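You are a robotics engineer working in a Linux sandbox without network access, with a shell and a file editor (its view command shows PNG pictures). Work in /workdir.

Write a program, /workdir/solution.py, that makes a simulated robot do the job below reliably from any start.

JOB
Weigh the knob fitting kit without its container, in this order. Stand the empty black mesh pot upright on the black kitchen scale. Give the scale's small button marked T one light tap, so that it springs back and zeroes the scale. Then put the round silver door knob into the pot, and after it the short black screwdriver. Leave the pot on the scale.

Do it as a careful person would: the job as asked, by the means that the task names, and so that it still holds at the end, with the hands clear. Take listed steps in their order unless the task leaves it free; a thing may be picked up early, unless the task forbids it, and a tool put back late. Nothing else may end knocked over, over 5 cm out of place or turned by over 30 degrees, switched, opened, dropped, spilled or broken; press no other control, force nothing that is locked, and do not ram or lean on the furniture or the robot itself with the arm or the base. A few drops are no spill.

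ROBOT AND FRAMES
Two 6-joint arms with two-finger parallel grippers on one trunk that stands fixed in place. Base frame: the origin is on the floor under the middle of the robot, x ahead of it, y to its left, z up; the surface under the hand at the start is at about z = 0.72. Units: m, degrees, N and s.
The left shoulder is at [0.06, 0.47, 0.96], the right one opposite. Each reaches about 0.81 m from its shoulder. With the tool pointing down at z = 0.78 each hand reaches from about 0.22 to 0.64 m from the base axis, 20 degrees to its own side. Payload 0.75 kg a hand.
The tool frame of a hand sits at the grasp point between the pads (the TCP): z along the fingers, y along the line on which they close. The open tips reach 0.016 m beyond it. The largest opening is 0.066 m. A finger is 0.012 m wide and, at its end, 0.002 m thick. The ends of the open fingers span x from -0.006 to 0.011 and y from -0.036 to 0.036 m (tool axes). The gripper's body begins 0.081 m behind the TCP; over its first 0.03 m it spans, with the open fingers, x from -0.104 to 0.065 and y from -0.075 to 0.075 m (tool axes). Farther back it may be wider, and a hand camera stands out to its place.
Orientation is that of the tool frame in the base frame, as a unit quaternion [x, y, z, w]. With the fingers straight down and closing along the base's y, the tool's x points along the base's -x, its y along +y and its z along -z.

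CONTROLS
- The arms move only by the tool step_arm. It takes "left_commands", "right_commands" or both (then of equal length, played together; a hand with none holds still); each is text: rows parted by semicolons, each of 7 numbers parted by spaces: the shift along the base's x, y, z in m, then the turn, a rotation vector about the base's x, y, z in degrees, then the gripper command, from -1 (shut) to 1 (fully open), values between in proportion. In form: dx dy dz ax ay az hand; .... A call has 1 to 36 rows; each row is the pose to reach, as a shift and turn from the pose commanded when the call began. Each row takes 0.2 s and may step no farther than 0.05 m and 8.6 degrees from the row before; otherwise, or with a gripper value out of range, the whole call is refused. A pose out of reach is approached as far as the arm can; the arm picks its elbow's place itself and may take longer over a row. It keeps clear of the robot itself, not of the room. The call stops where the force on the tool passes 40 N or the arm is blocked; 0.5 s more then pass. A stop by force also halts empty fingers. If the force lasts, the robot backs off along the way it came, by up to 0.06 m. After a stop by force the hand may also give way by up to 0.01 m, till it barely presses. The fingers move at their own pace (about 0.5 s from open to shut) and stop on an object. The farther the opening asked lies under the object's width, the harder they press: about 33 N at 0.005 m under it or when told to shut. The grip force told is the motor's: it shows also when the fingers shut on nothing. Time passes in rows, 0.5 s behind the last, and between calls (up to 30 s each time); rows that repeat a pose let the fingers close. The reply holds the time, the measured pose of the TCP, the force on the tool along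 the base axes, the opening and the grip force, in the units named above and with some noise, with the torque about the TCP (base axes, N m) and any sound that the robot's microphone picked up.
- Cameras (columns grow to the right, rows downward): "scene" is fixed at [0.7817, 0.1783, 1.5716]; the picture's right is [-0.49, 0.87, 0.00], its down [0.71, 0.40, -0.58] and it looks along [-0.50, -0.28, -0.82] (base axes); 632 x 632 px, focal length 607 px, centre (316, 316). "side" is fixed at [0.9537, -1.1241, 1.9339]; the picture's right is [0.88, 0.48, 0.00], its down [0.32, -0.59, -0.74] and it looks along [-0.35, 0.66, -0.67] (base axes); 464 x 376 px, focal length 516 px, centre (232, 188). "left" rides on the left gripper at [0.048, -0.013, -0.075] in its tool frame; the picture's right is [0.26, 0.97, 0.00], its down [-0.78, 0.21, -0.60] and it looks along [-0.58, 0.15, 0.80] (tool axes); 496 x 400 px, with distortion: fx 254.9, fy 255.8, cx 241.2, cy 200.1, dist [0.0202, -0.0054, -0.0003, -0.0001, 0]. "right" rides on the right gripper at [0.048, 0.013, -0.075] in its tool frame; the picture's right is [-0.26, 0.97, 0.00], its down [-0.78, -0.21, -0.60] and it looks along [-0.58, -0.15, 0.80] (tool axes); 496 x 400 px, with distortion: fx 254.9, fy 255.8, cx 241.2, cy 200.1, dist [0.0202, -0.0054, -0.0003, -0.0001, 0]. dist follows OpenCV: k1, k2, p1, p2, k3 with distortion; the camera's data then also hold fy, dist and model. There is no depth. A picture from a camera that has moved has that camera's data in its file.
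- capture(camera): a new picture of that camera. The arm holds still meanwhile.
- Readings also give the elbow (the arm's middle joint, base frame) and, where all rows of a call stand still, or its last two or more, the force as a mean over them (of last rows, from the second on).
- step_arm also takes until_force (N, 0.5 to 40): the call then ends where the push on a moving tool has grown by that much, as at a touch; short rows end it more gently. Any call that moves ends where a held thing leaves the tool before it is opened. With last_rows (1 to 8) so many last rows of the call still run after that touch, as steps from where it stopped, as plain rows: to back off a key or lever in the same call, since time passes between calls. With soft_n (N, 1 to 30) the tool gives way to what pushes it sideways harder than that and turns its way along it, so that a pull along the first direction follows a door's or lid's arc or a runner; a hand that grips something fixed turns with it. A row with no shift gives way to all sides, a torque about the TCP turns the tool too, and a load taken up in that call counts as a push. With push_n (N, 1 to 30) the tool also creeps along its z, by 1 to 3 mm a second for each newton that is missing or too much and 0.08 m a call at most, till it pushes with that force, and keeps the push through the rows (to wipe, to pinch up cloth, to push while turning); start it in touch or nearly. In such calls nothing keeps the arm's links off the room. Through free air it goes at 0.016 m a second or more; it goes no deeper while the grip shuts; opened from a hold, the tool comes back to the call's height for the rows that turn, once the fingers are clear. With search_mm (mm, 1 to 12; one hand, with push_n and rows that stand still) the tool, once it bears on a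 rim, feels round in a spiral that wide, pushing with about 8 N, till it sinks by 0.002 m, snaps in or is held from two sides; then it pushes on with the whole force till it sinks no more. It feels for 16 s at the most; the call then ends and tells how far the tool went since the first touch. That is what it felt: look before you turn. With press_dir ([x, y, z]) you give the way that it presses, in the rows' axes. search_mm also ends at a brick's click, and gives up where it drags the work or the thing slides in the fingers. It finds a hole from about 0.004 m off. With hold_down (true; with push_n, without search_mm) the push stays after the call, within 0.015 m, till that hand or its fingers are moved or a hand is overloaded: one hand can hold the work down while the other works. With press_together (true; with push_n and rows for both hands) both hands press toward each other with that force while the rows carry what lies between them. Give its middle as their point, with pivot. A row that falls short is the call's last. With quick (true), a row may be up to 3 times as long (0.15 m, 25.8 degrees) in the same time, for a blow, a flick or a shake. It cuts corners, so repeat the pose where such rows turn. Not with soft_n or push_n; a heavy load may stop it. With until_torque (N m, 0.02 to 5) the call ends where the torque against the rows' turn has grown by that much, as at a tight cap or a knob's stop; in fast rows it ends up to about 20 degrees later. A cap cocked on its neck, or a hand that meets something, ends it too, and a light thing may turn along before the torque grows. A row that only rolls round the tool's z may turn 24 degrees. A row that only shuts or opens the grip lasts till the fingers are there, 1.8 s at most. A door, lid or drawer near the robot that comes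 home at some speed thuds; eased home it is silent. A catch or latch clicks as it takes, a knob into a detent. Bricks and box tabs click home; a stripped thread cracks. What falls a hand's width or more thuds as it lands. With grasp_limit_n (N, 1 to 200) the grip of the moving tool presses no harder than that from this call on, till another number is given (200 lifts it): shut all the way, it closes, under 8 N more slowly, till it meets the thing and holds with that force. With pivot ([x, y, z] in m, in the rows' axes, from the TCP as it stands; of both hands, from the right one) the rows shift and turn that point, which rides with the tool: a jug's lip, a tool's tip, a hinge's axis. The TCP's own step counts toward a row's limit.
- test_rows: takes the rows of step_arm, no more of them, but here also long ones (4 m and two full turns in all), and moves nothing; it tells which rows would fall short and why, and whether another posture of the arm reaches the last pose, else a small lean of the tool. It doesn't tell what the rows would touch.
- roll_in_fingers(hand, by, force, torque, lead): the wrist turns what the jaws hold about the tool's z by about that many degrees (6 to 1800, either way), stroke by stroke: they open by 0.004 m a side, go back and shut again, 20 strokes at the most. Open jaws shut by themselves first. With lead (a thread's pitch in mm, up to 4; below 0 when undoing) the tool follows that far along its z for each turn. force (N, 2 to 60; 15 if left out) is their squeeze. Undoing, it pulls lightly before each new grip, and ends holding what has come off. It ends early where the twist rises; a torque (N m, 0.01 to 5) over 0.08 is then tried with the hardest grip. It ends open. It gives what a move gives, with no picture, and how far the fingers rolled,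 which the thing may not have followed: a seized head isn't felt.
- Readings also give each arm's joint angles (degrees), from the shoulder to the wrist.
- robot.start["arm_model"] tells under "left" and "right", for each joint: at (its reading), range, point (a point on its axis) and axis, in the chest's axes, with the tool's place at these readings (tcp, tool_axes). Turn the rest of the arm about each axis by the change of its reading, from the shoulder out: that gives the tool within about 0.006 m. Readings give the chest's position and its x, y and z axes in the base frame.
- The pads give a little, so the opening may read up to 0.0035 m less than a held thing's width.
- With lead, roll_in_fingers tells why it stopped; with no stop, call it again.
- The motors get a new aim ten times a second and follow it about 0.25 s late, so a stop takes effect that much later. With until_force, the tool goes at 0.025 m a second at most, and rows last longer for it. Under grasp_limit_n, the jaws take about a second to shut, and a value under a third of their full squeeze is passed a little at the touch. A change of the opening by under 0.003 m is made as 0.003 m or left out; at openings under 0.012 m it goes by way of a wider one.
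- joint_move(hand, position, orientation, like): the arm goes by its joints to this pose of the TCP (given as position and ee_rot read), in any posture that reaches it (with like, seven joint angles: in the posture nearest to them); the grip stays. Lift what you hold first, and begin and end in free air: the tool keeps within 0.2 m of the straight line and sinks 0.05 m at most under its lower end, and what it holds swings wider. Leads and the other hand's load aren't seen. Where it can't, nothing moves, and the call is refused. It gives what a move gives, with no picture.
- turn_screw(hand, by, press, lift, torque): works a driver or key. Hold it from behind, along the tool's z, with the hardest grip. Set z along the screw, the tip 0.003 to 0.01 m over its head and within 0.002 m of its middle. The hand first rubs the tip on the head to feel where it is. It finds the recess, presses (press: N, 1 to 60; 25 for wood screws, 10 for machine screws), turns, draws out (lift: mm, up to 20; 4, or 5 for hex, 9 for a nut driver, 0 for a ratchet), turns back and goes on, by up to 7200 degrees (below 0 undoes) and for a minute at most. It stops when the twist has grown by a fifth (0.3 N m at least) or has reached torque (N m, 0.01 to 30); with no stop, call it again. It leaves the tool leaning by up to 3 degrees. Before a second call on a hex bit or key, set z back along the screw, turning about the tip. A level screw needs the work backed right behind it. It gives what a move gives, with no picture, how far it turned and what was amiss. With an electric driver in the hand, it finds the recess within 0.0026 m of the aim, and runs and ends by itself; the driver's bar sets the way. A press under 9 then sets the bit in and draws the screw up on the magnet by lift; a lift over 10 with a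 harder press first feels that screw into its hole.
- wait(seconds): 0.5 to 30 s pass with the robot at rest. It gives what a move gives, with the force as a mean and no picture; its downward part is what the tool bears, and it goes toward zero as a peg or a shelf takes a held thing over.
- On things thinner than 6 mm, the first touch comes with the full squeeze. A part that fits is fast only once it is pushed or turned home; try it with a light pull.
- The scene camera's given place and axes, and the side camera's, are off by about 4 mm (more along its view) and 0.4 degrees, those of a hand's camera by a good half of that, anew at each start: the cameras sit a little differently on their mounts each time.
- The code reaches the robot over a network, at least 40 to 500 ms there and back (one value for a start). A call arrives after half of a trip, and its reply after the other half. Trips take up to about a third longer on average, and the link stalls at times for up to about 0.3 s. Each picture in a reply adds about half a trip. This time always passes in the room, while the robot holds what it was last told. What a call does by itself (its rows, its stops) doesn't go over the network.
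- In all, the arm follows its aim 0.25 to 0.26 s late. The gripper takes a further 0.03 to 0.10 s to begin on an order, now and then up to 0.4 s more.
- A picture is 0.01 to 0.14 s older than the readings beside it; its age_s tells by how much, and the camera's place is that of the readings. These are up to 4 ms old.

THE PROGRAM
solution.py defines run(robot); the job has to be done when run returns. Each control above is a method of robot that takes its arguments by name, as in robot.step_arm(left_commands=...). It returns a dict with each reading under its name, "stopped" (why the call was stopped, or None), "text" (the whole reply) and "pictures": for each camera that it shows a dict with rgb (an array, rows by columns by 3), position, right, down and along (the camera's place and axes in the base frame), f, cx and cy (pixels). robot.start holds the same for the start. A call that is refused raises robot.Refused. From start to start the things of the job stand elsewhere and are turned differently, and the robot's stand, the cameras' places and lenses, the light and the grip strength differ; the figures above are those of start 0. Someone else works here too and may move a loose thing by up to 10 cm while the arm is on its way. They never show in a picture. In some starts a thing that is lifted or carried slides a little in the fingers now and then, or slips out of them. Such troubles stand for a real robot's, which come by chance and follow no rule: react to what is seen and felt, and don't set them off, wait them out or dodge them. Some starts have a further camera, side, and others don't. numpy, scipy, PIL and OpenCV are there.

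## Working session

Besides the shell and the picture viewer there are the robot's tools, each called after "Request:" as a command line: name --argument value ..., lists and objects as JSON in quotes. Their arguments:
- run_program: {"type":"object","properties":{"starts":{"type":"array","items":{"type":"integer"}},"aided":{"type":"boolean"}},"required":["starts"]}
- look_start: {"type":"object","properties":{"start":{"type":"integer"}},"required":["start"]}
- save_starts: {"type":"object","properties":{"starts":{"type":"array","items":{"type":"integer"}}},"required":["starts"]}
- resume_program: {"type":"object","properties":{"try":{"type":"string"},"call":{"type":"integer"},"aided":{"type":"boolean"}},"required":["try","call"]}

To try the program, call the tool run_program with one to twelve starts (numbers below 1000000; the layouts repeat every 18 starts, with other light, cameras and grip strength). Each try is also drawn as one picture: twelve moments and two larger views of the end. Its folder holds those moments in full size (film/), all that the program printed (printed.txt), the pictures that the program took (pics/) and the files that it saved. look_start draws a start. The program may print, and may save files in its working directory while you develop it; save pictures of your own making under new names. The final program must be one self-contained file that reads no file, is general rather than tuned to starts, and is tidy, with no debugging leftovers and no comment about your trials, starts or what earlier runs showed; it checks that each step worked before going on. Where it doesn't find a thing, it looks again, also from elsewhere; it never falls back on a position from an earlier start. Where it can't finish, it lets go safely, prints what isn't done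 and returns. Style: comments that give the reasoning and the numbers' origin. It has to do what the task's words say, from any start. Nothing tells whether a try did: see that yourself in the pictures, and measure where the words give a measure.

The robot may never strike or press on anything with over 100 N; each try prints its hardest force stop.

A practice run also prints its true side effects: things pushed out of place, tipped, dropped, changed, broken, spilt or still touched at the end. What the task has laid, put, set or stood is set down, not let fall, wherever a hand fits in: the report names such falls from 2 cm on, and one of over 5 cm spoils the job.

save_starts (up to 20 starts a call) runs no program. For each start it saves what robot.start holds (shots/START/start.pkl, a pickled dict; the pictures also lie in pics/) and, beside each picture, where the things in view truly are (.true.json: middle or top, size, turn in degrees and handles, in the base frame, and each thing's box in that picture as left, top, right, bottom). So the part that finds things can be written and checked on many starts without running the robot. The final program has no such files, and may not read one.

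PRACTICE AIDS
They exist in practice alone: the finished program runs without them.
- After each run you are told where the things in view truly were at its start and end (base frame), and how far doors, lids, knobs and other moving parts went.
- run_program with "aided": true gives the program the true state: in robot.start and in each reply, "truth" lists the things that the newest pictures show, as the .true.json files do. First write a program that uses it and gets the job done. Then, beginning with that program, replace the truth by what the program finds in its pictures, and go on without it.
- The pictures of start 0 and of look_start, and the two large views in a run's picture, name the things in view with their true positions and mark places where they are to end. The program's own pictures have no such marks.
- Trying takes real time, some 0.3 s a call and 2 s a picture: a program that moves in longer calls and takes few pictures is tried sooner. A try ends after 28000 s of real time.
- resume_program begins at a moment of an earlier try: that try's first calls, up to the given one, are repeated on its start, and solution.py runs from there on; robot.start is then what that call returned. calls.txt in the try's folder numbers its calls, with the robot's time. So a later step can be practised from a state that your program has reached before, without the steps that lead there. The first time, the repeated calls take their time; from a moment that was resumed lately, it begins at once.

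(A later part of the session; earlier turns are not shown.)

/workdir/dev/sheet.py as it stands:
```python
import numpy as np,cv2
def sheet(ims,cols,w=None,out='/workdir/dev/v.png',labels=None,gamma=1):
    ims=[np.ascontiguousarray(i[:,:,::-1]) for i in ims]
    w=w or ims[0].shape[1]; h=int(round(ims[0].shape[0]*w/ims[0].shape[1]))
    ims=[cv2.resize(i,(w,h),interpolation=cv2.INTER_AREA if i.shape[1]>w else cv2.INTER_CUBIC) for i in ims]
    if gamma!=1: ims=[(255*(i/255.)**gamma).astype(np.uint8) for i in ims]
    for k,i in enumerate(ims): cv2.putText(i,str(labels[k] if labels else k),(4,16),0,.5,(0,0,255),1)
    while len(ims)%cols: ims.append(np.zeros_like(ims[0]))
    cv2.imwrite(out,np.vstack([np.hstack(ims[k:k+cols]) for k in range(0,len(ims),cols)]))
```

View /workdir/dev/v.png

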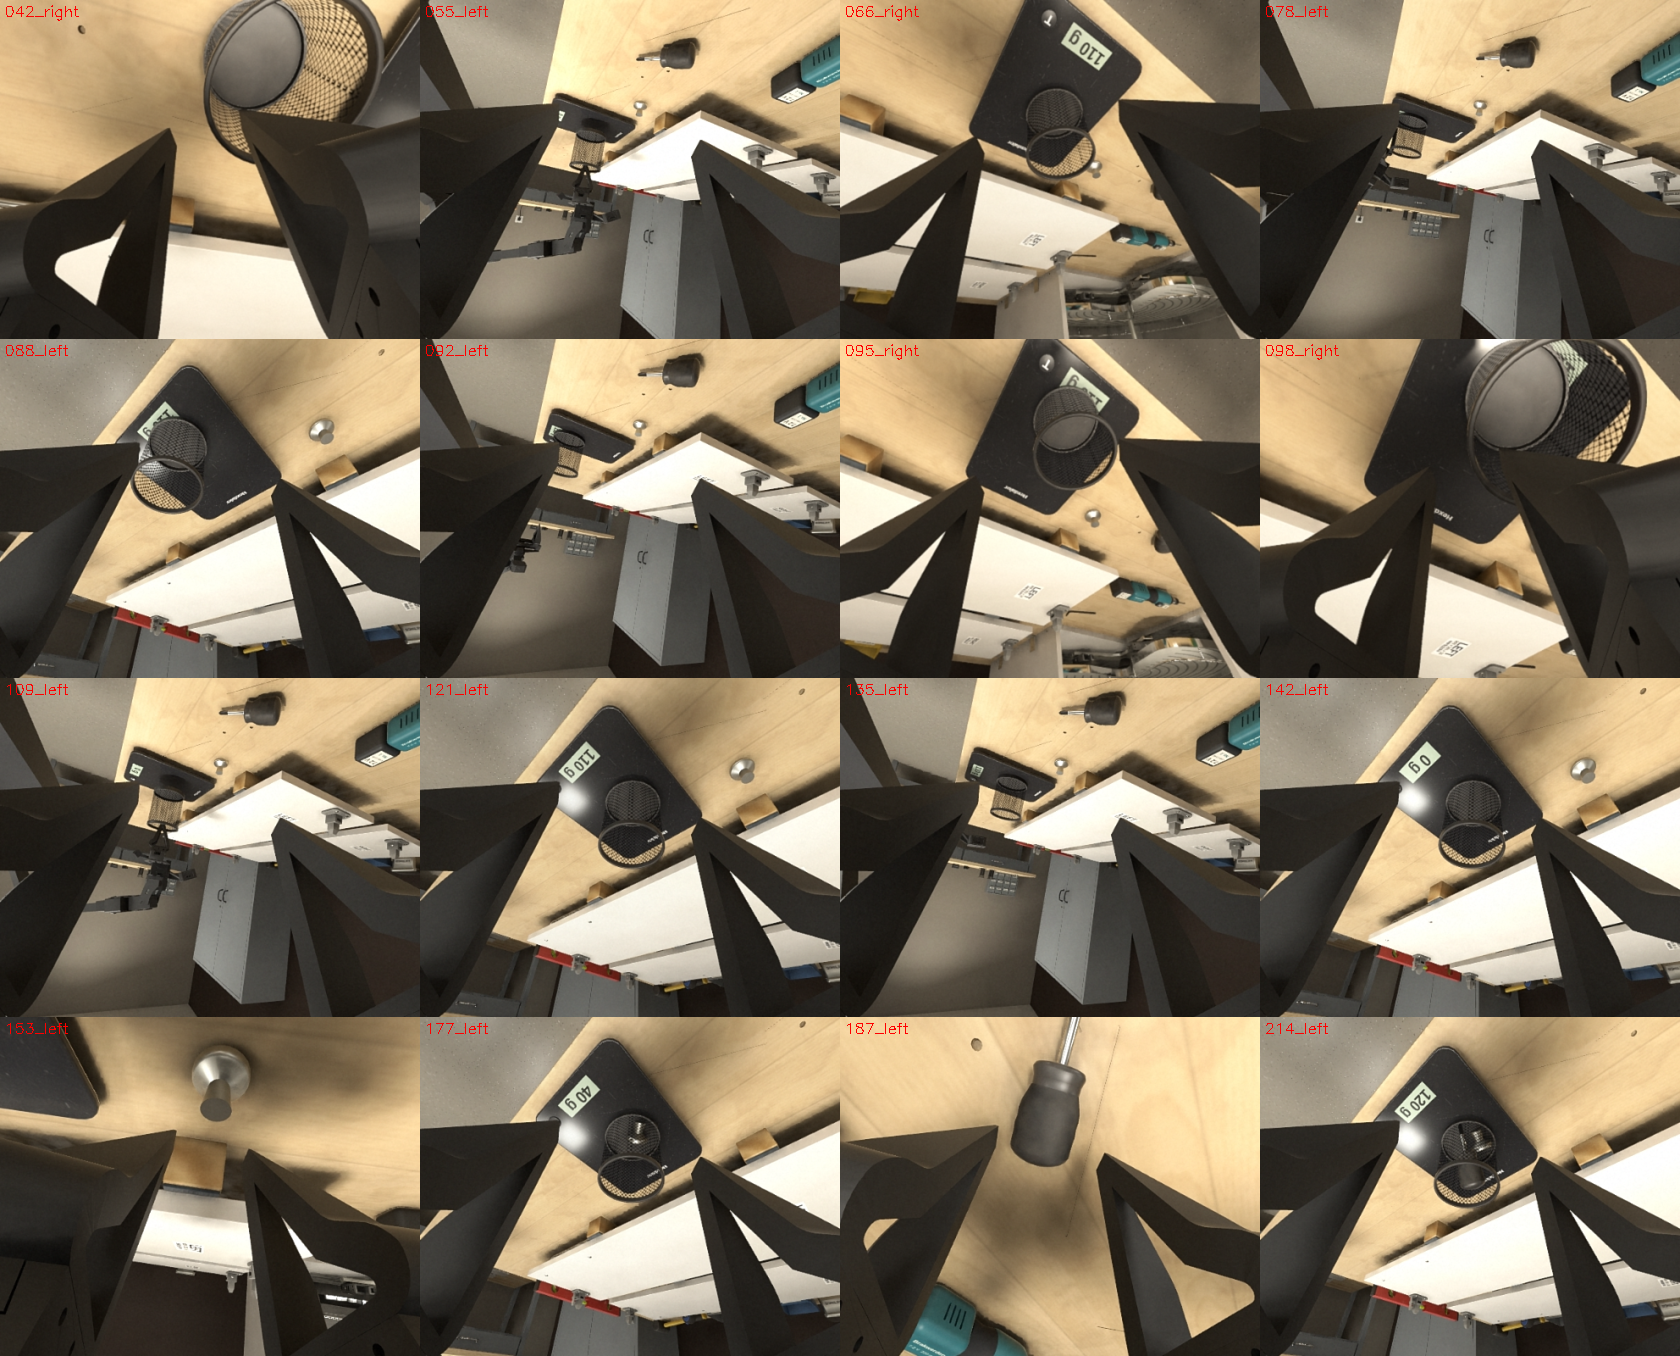

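View /workdir/dev/v2.png

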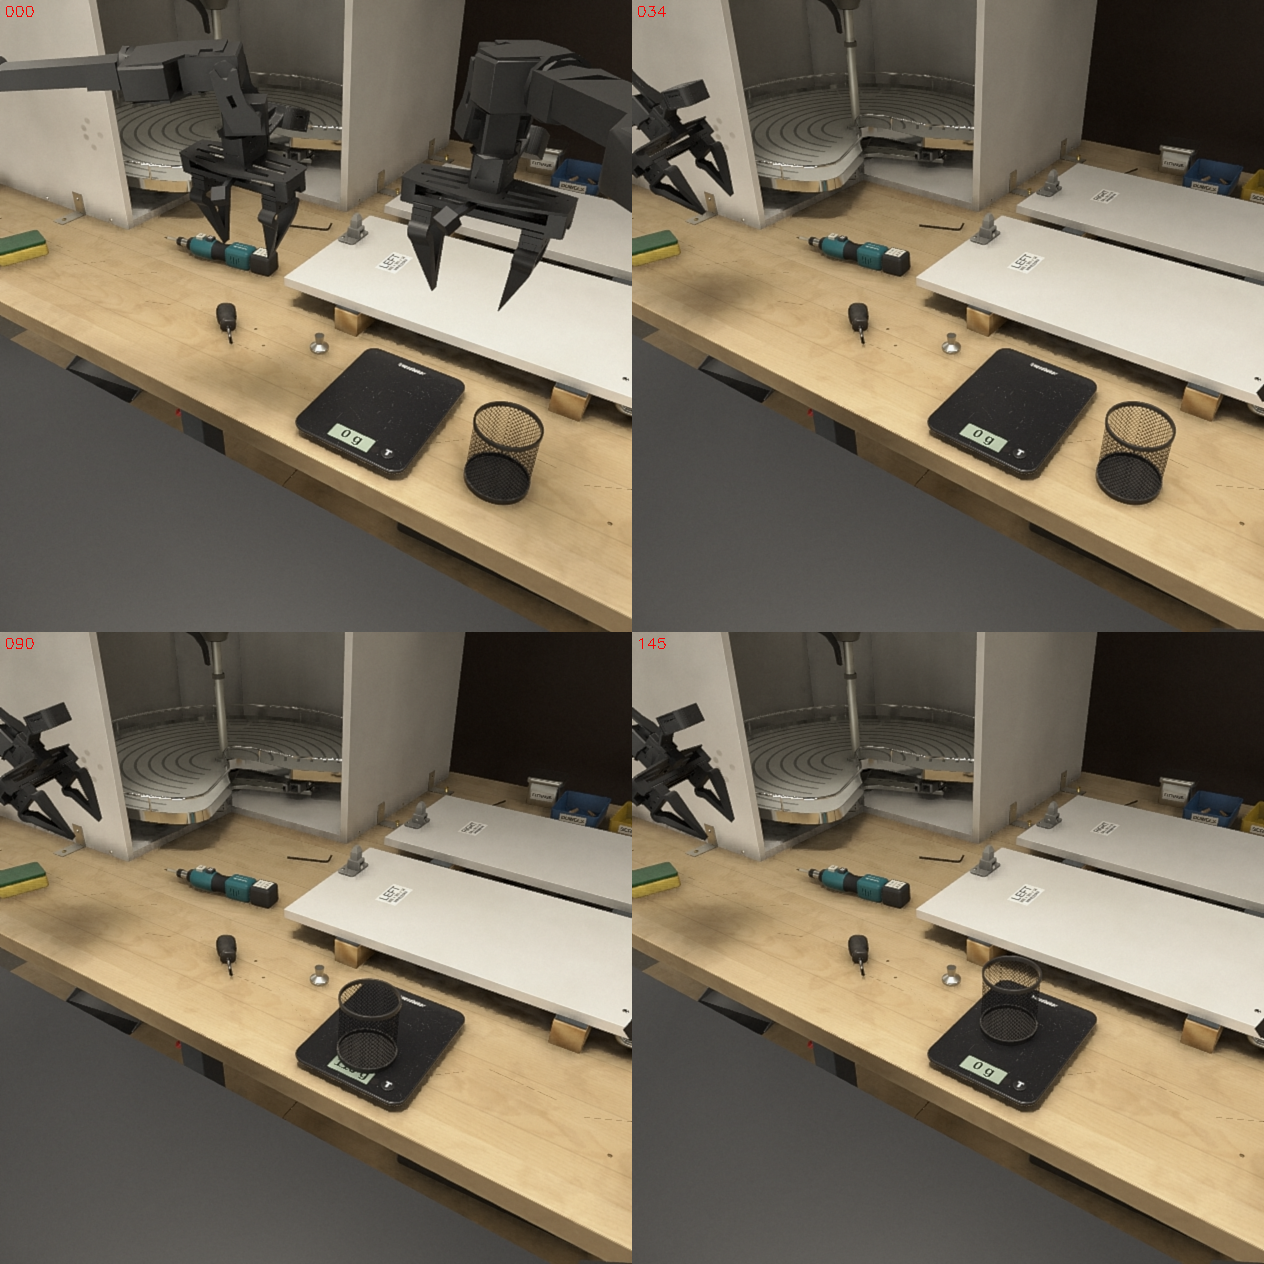

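```bash
cd /workdir/dev && for d in ../runs/039_*; do echo "$(basename $d): joint_moves $(grep -c joint_move $d/calls.txt) captures $(grep -c capture $d/calls.txt) pics: $(ls $d/pics | grep png | sed 's/.png//; s/_left/L/; s/_right/R/; s/_scene/S/; s/_side/s/' | tr '\n' ' ')"; done; python3 -c "
import glob,numpy as np
from PIL import Image
from sheet import sheet
ims=[];lab=[]
for s in ['2078','2179','2280','2987']:
    ps=sorted(glob.glob('../runs/039_start%s/pics/*_scene.png'%s))
    ps=[ps[0]]+ps[-3:]
    for p in ps:
        ims.append(np.array(Image.open(p).convert('RGB'))[200:600,60:632]); lab.append(s+' '+p[-13:-10])
sheet(ims,4,w=440,labels=lab)
"; python3 -m py_compile ../solution.py && wc -l ../solution.py && grep -n -i -E "truth|open\(|imwrite|pickle" ../solution.py
```

```text
039_start2078: joint_moves 2 captures 41 pics: 000L 000R 000S 000s 010S 011s 012L 013R 016L 019L 021L 024R 029R 031R 034S 035s 036L 037R 040R 042R 045R 047R 050R 063L 074R 085L 094L 096S 097s 098L 099R 101L 104L 119R 128R 132L 135S 136s 137L 138R 140L 143L 155R 164R 169L 
039_start2179: joint_moves 2 captures 41 pics: 000L 000R 000S 000s 011S 012s 013L 014R 017L 020L 022L 025R 030R 032R 035S 036s 037L 038R 041R 043R 046R 048R 051R 063L 073R 085L 092L 095S 096s 097L 098R 101L 103L 117R 126R 131L 134S 135s 136L 137R 139L 142L 155R 165R 169L 
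039_start2280: joint_moves 2 captures 38 pics: 000L 000R 000S 000s 011S 012s 013L 014R 017L 020L 022L 025R 030R 032R 035S 036s 037L 038R 041R 043R 056L 067R 079L 092L 094S 095s 096L 097R 100L 102L 114R 122R 127L 130S 131s 132L 133R 135L 138L 154R 164R 168L 
039_start2381: joint_moves 2 captures 38 pics: 000L 000R 000S 000s 010S 011s 012L 013R 016L 019L 021L 024R 029R 031R 034S 035s 036L 037R 040R 042R 055L 065R 077L 085L 088S 089s 090L 091R 094L 096L 109R 117R 122L 125S 126s 127L 128R 130L 133L 147R 157R 163L 
039_start2482: joint_moves 2 captures 38 pics: 000L 000R 000S 000s 010S 011s 012L 013R 016L 019L 021L 024R 029R 031R 034S 035s 036L 037R 040R 042R 057L 068R 079L 086L 089S 090s 091L 092R 095L 097L 112R 121R 125L 128S 129s 130L 131R 133L 136L 148R 158R 163L 
039_start2583: joint_moves 3 captures 48 pics: 000L 000R 000S 000s 010S 011s 012L 013R 016L 019L 021L 024R 029R 031R 034S 035s 036L 037R 040R 042R 055L 066R 078L 088L 090S 091s 092L 093R 095R 098R 109L 121L 135L 142L 145S 146s 147L 148R 150L 153L 164R 172R 177L 179S 180s 181L 182R 184L 187L 200R 209R 214L 
039_start2684: joint_moves 2 captures 41 pics: 000L 000R 000S 000s 010S 011s 012L 013R 016L 019L 021L 024R 029R 031R 034S 035s 036L 037R 040R 042R 045R 047R 050R 062L 072R 084L 092L 094S 095s 096L 097R 100L 102L 116R 124R 129L 132S 133s 134L 135R 137L 140L 151R 160R 165L 
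039_start2785: joint_moves 2 captures 41 pics: 000L 000R 000S 000s 010S 011s 012L 013R 016L 019L 021L 024R 029R 031R 034S 035s 036L 037R 040R 042R 045R 047R 050R 062L 072R 084L 092L 094S 095s 096L 097R 099L 102L 113R 122R 127L 129S 130s 131L 132R 134L 137L 151R 160R 165L 
039_start2886: joint_moves 2 captures 41 pics: 000L 000R 000S 000s 010S 011s 012L 013R 016L 019L 021L 024R 029R 031R 034S 035s 036L 037R 040R 042R 055L 066R 078L 086L 088S 089s 090L 091R 094L 096L 099L 101L 104L 115R 123R 128L 131S 132s 133L 134R 136L 139L 151R 161R 165L 
039_start2987: joint_moves 2 captures 41 pics: 000L 000R 000S 000s 011S 012s 013L 014R 017L 020L 022L 025R 030R 032R 035S 036s 037L 038R 041R 043R 046R 048R 051R 065L 077R 088L 098L 100S 101s 102L 103R 106L 108L 120R 128R 133L 135S 136s 137L 138R 140L 143L 156R 165R 170L 
039_start3088: joint_moves 2 captures 38 pics: 000L 000R 000S 000s 011S 012s 013L 014R 017L 020L 022L 025R 030R 032R 035S 036s 037L 038R 041R 043R 056L 067R 079L 088L 090S 091s 092L 093R 096L 098L 112R 121R 125L 128S 129s 130L 131R 133L 136L 153R 162R 167L 
039_start3189: joint_moves 2 captures 38 pics: 000L 000R 000S 000s 011S 012s 013L 014R 017L 020L 022L 025R 030R 032R 035S 036s 037L 038R 041R 043R 057L 068R 080L 092L 094S 095s 096L 097R 100L 102L 114R 122R 127L 130S 131s 132L 133R 135L 138L 152R 161R 166L 
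1800 ../solution.py
```

View /workdir/dev/v.png

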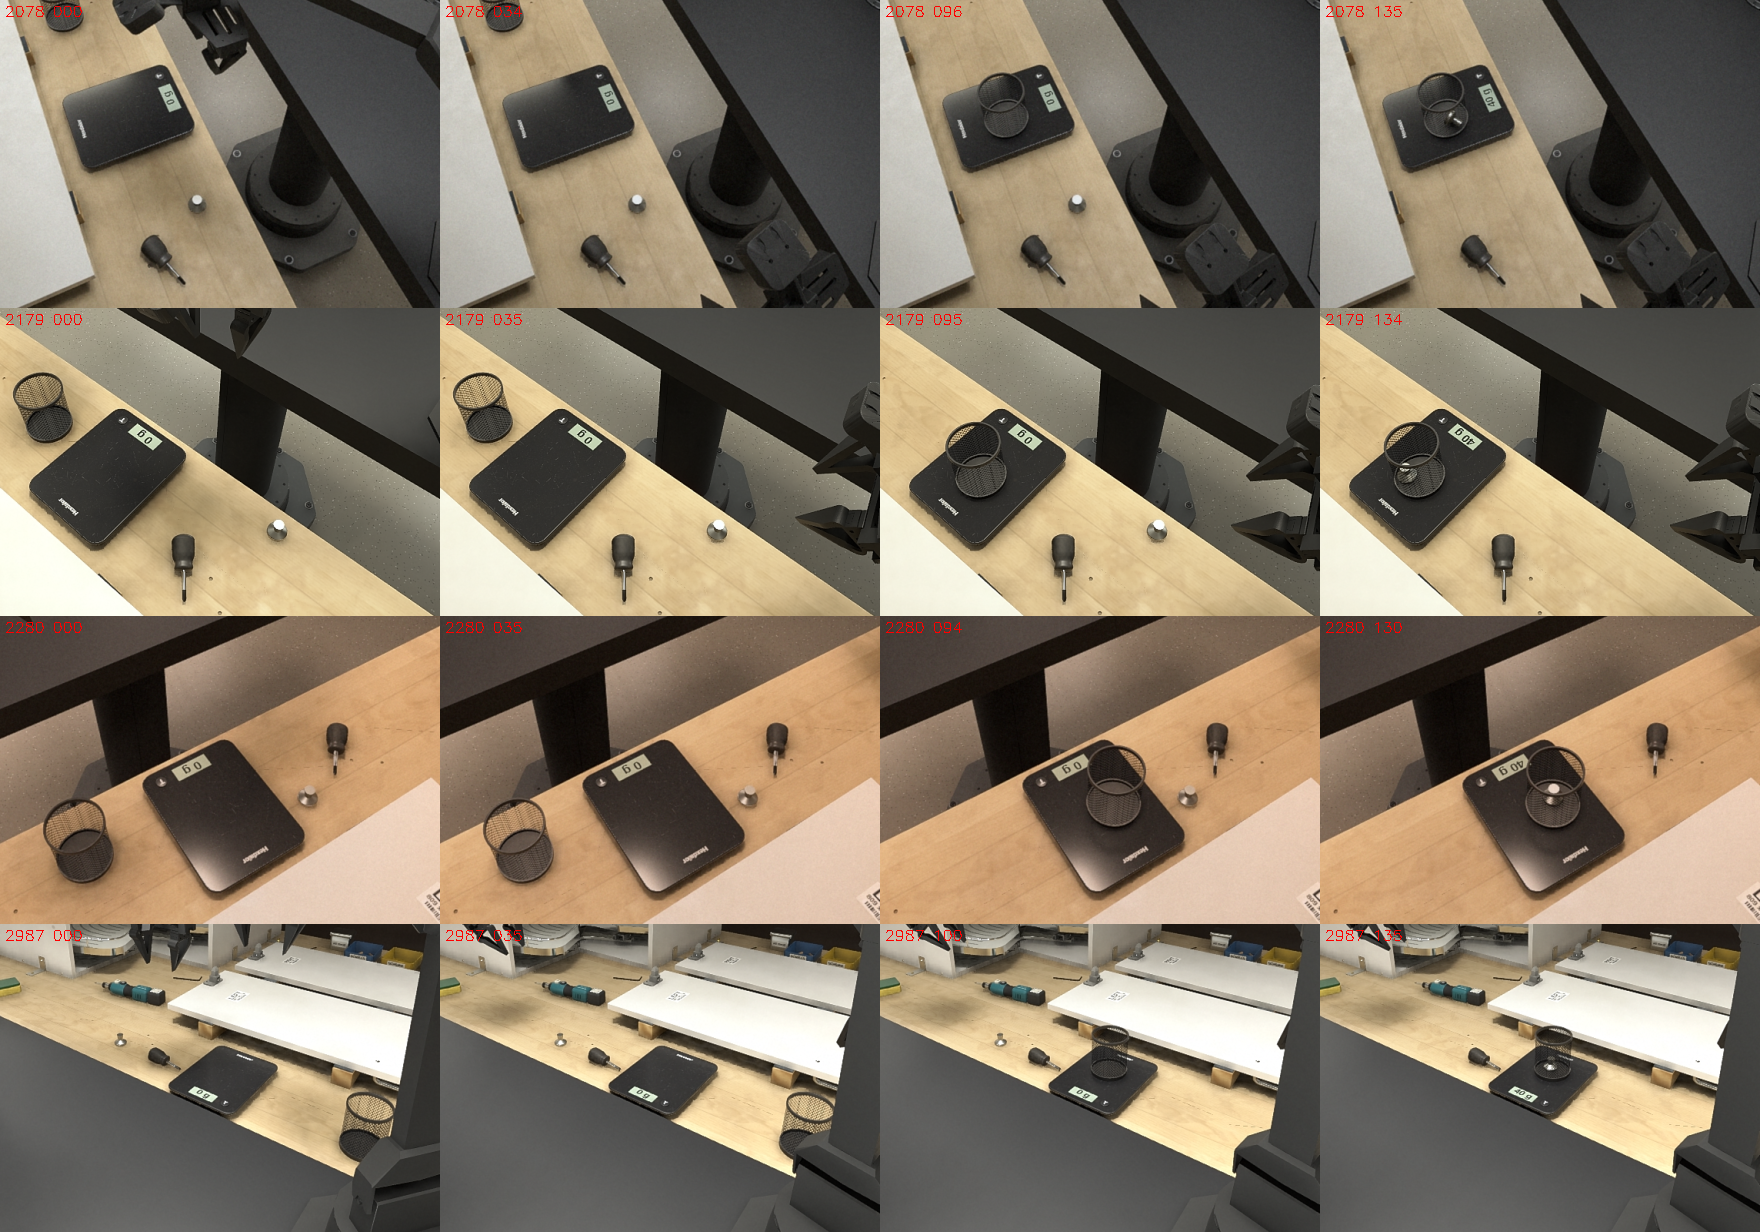

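```bash
cd /workdir/dev && python3 -c "
import glob,numpy as np
from PIL import Image
from sheet import sheet
S={'2078':'040_right 042_right 045_right 047_right 050_right','2179':'041_right 043_right 046_right 048_right 051_right','2684':'040_right 042_right 045_right 047_right 050_right','2785':'040_right 042_right 045_right 047_right 050_right','2987':'041_right 043_right 046_right 048_right 051_right','2886':'094_left 096_left 099_left 101_left 104_left'}
ims=[];lab=[]
for s,ns in S.items():
    for n in ns.split():
        ims.append(np.array(Image.open('../runs/039_start%s/pics/%s.png'%(s,n)).convert('RGB'))); lab.append(s+' '+n)
sheet(ims,5,w=320,labels=lab)
"
```

```text
(no output)
```

View /workdir/dev/v.png

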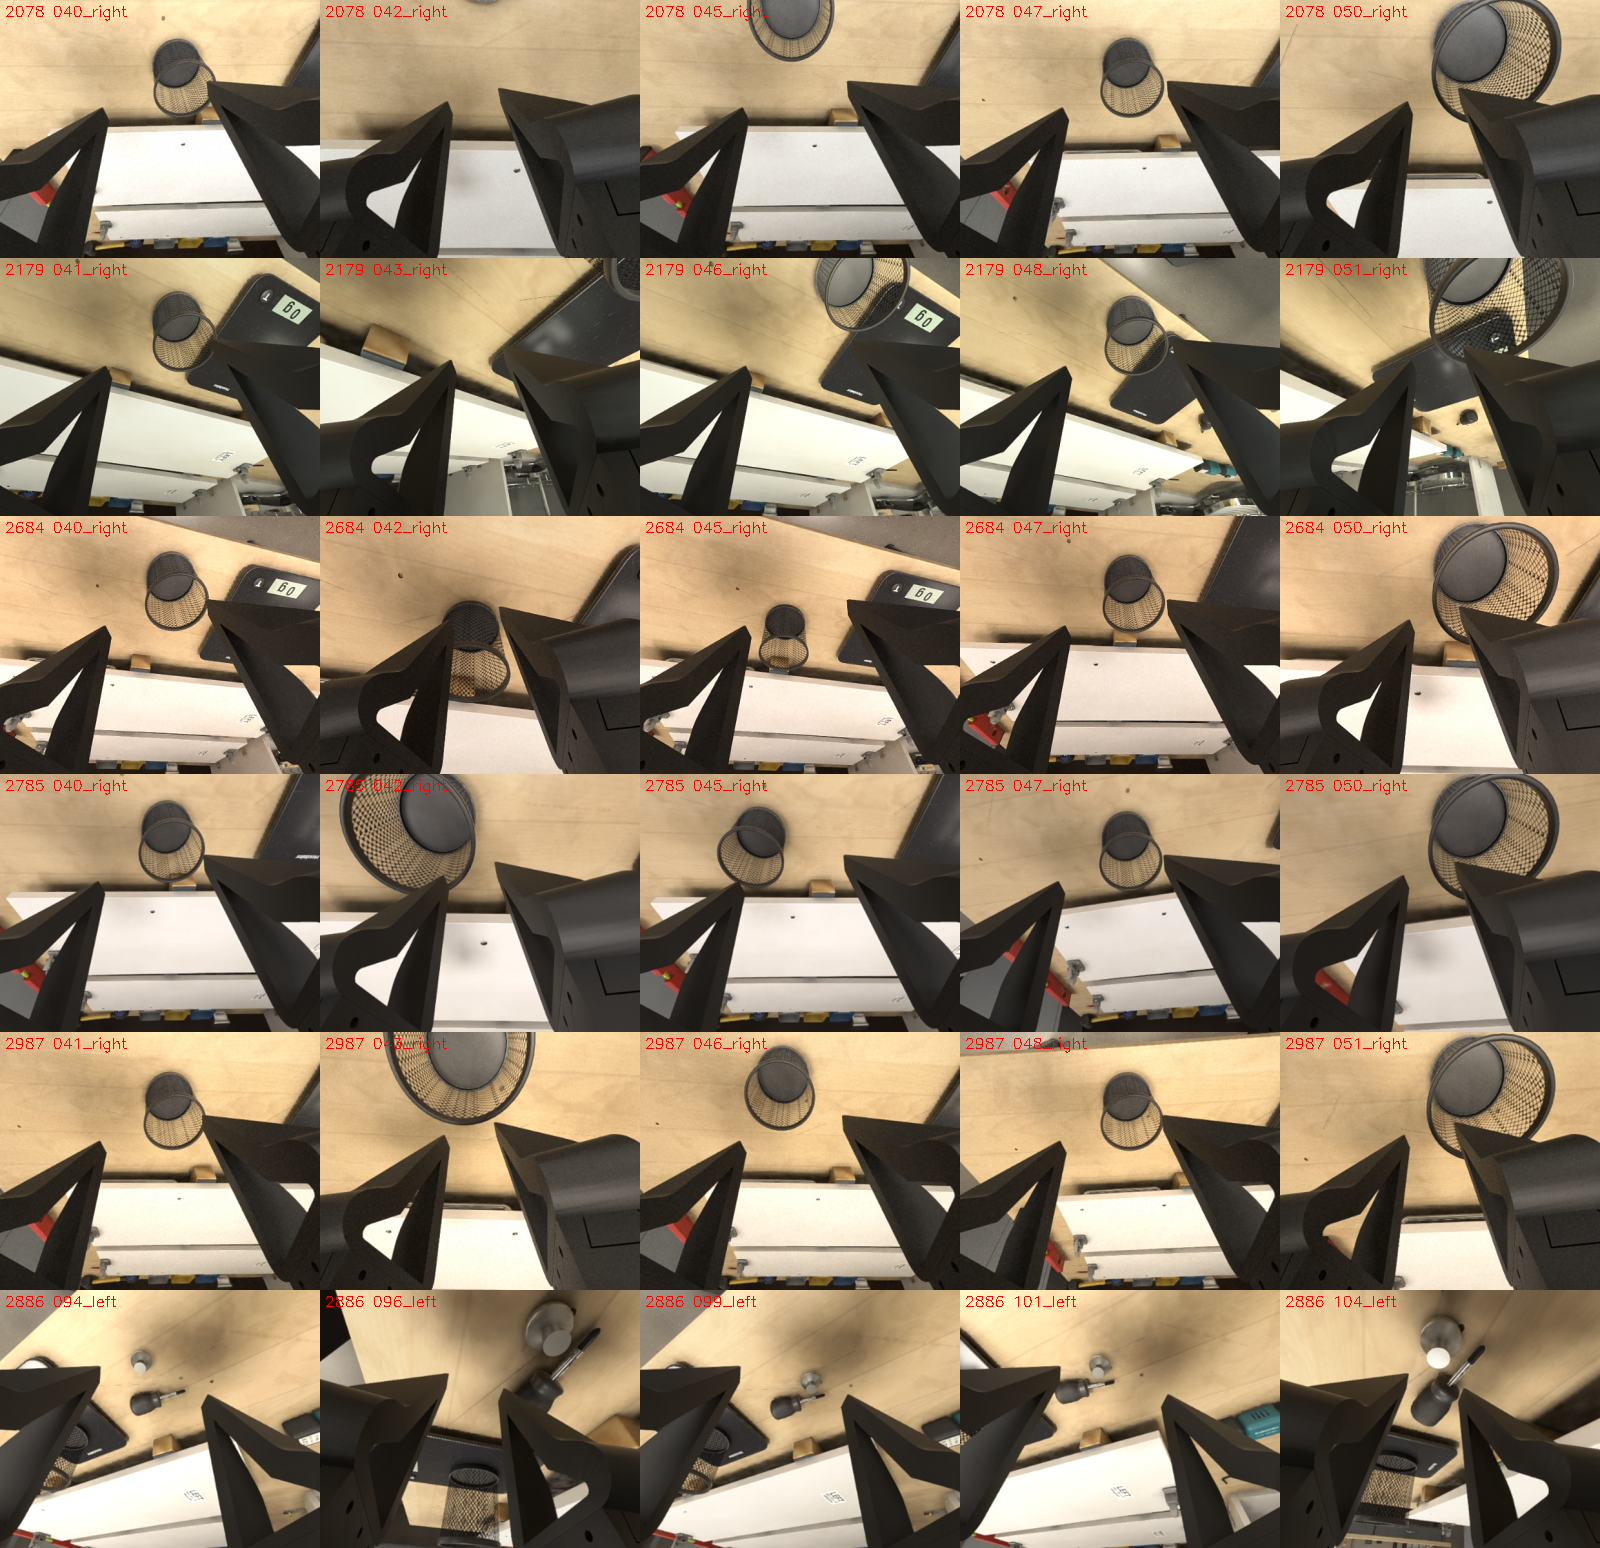

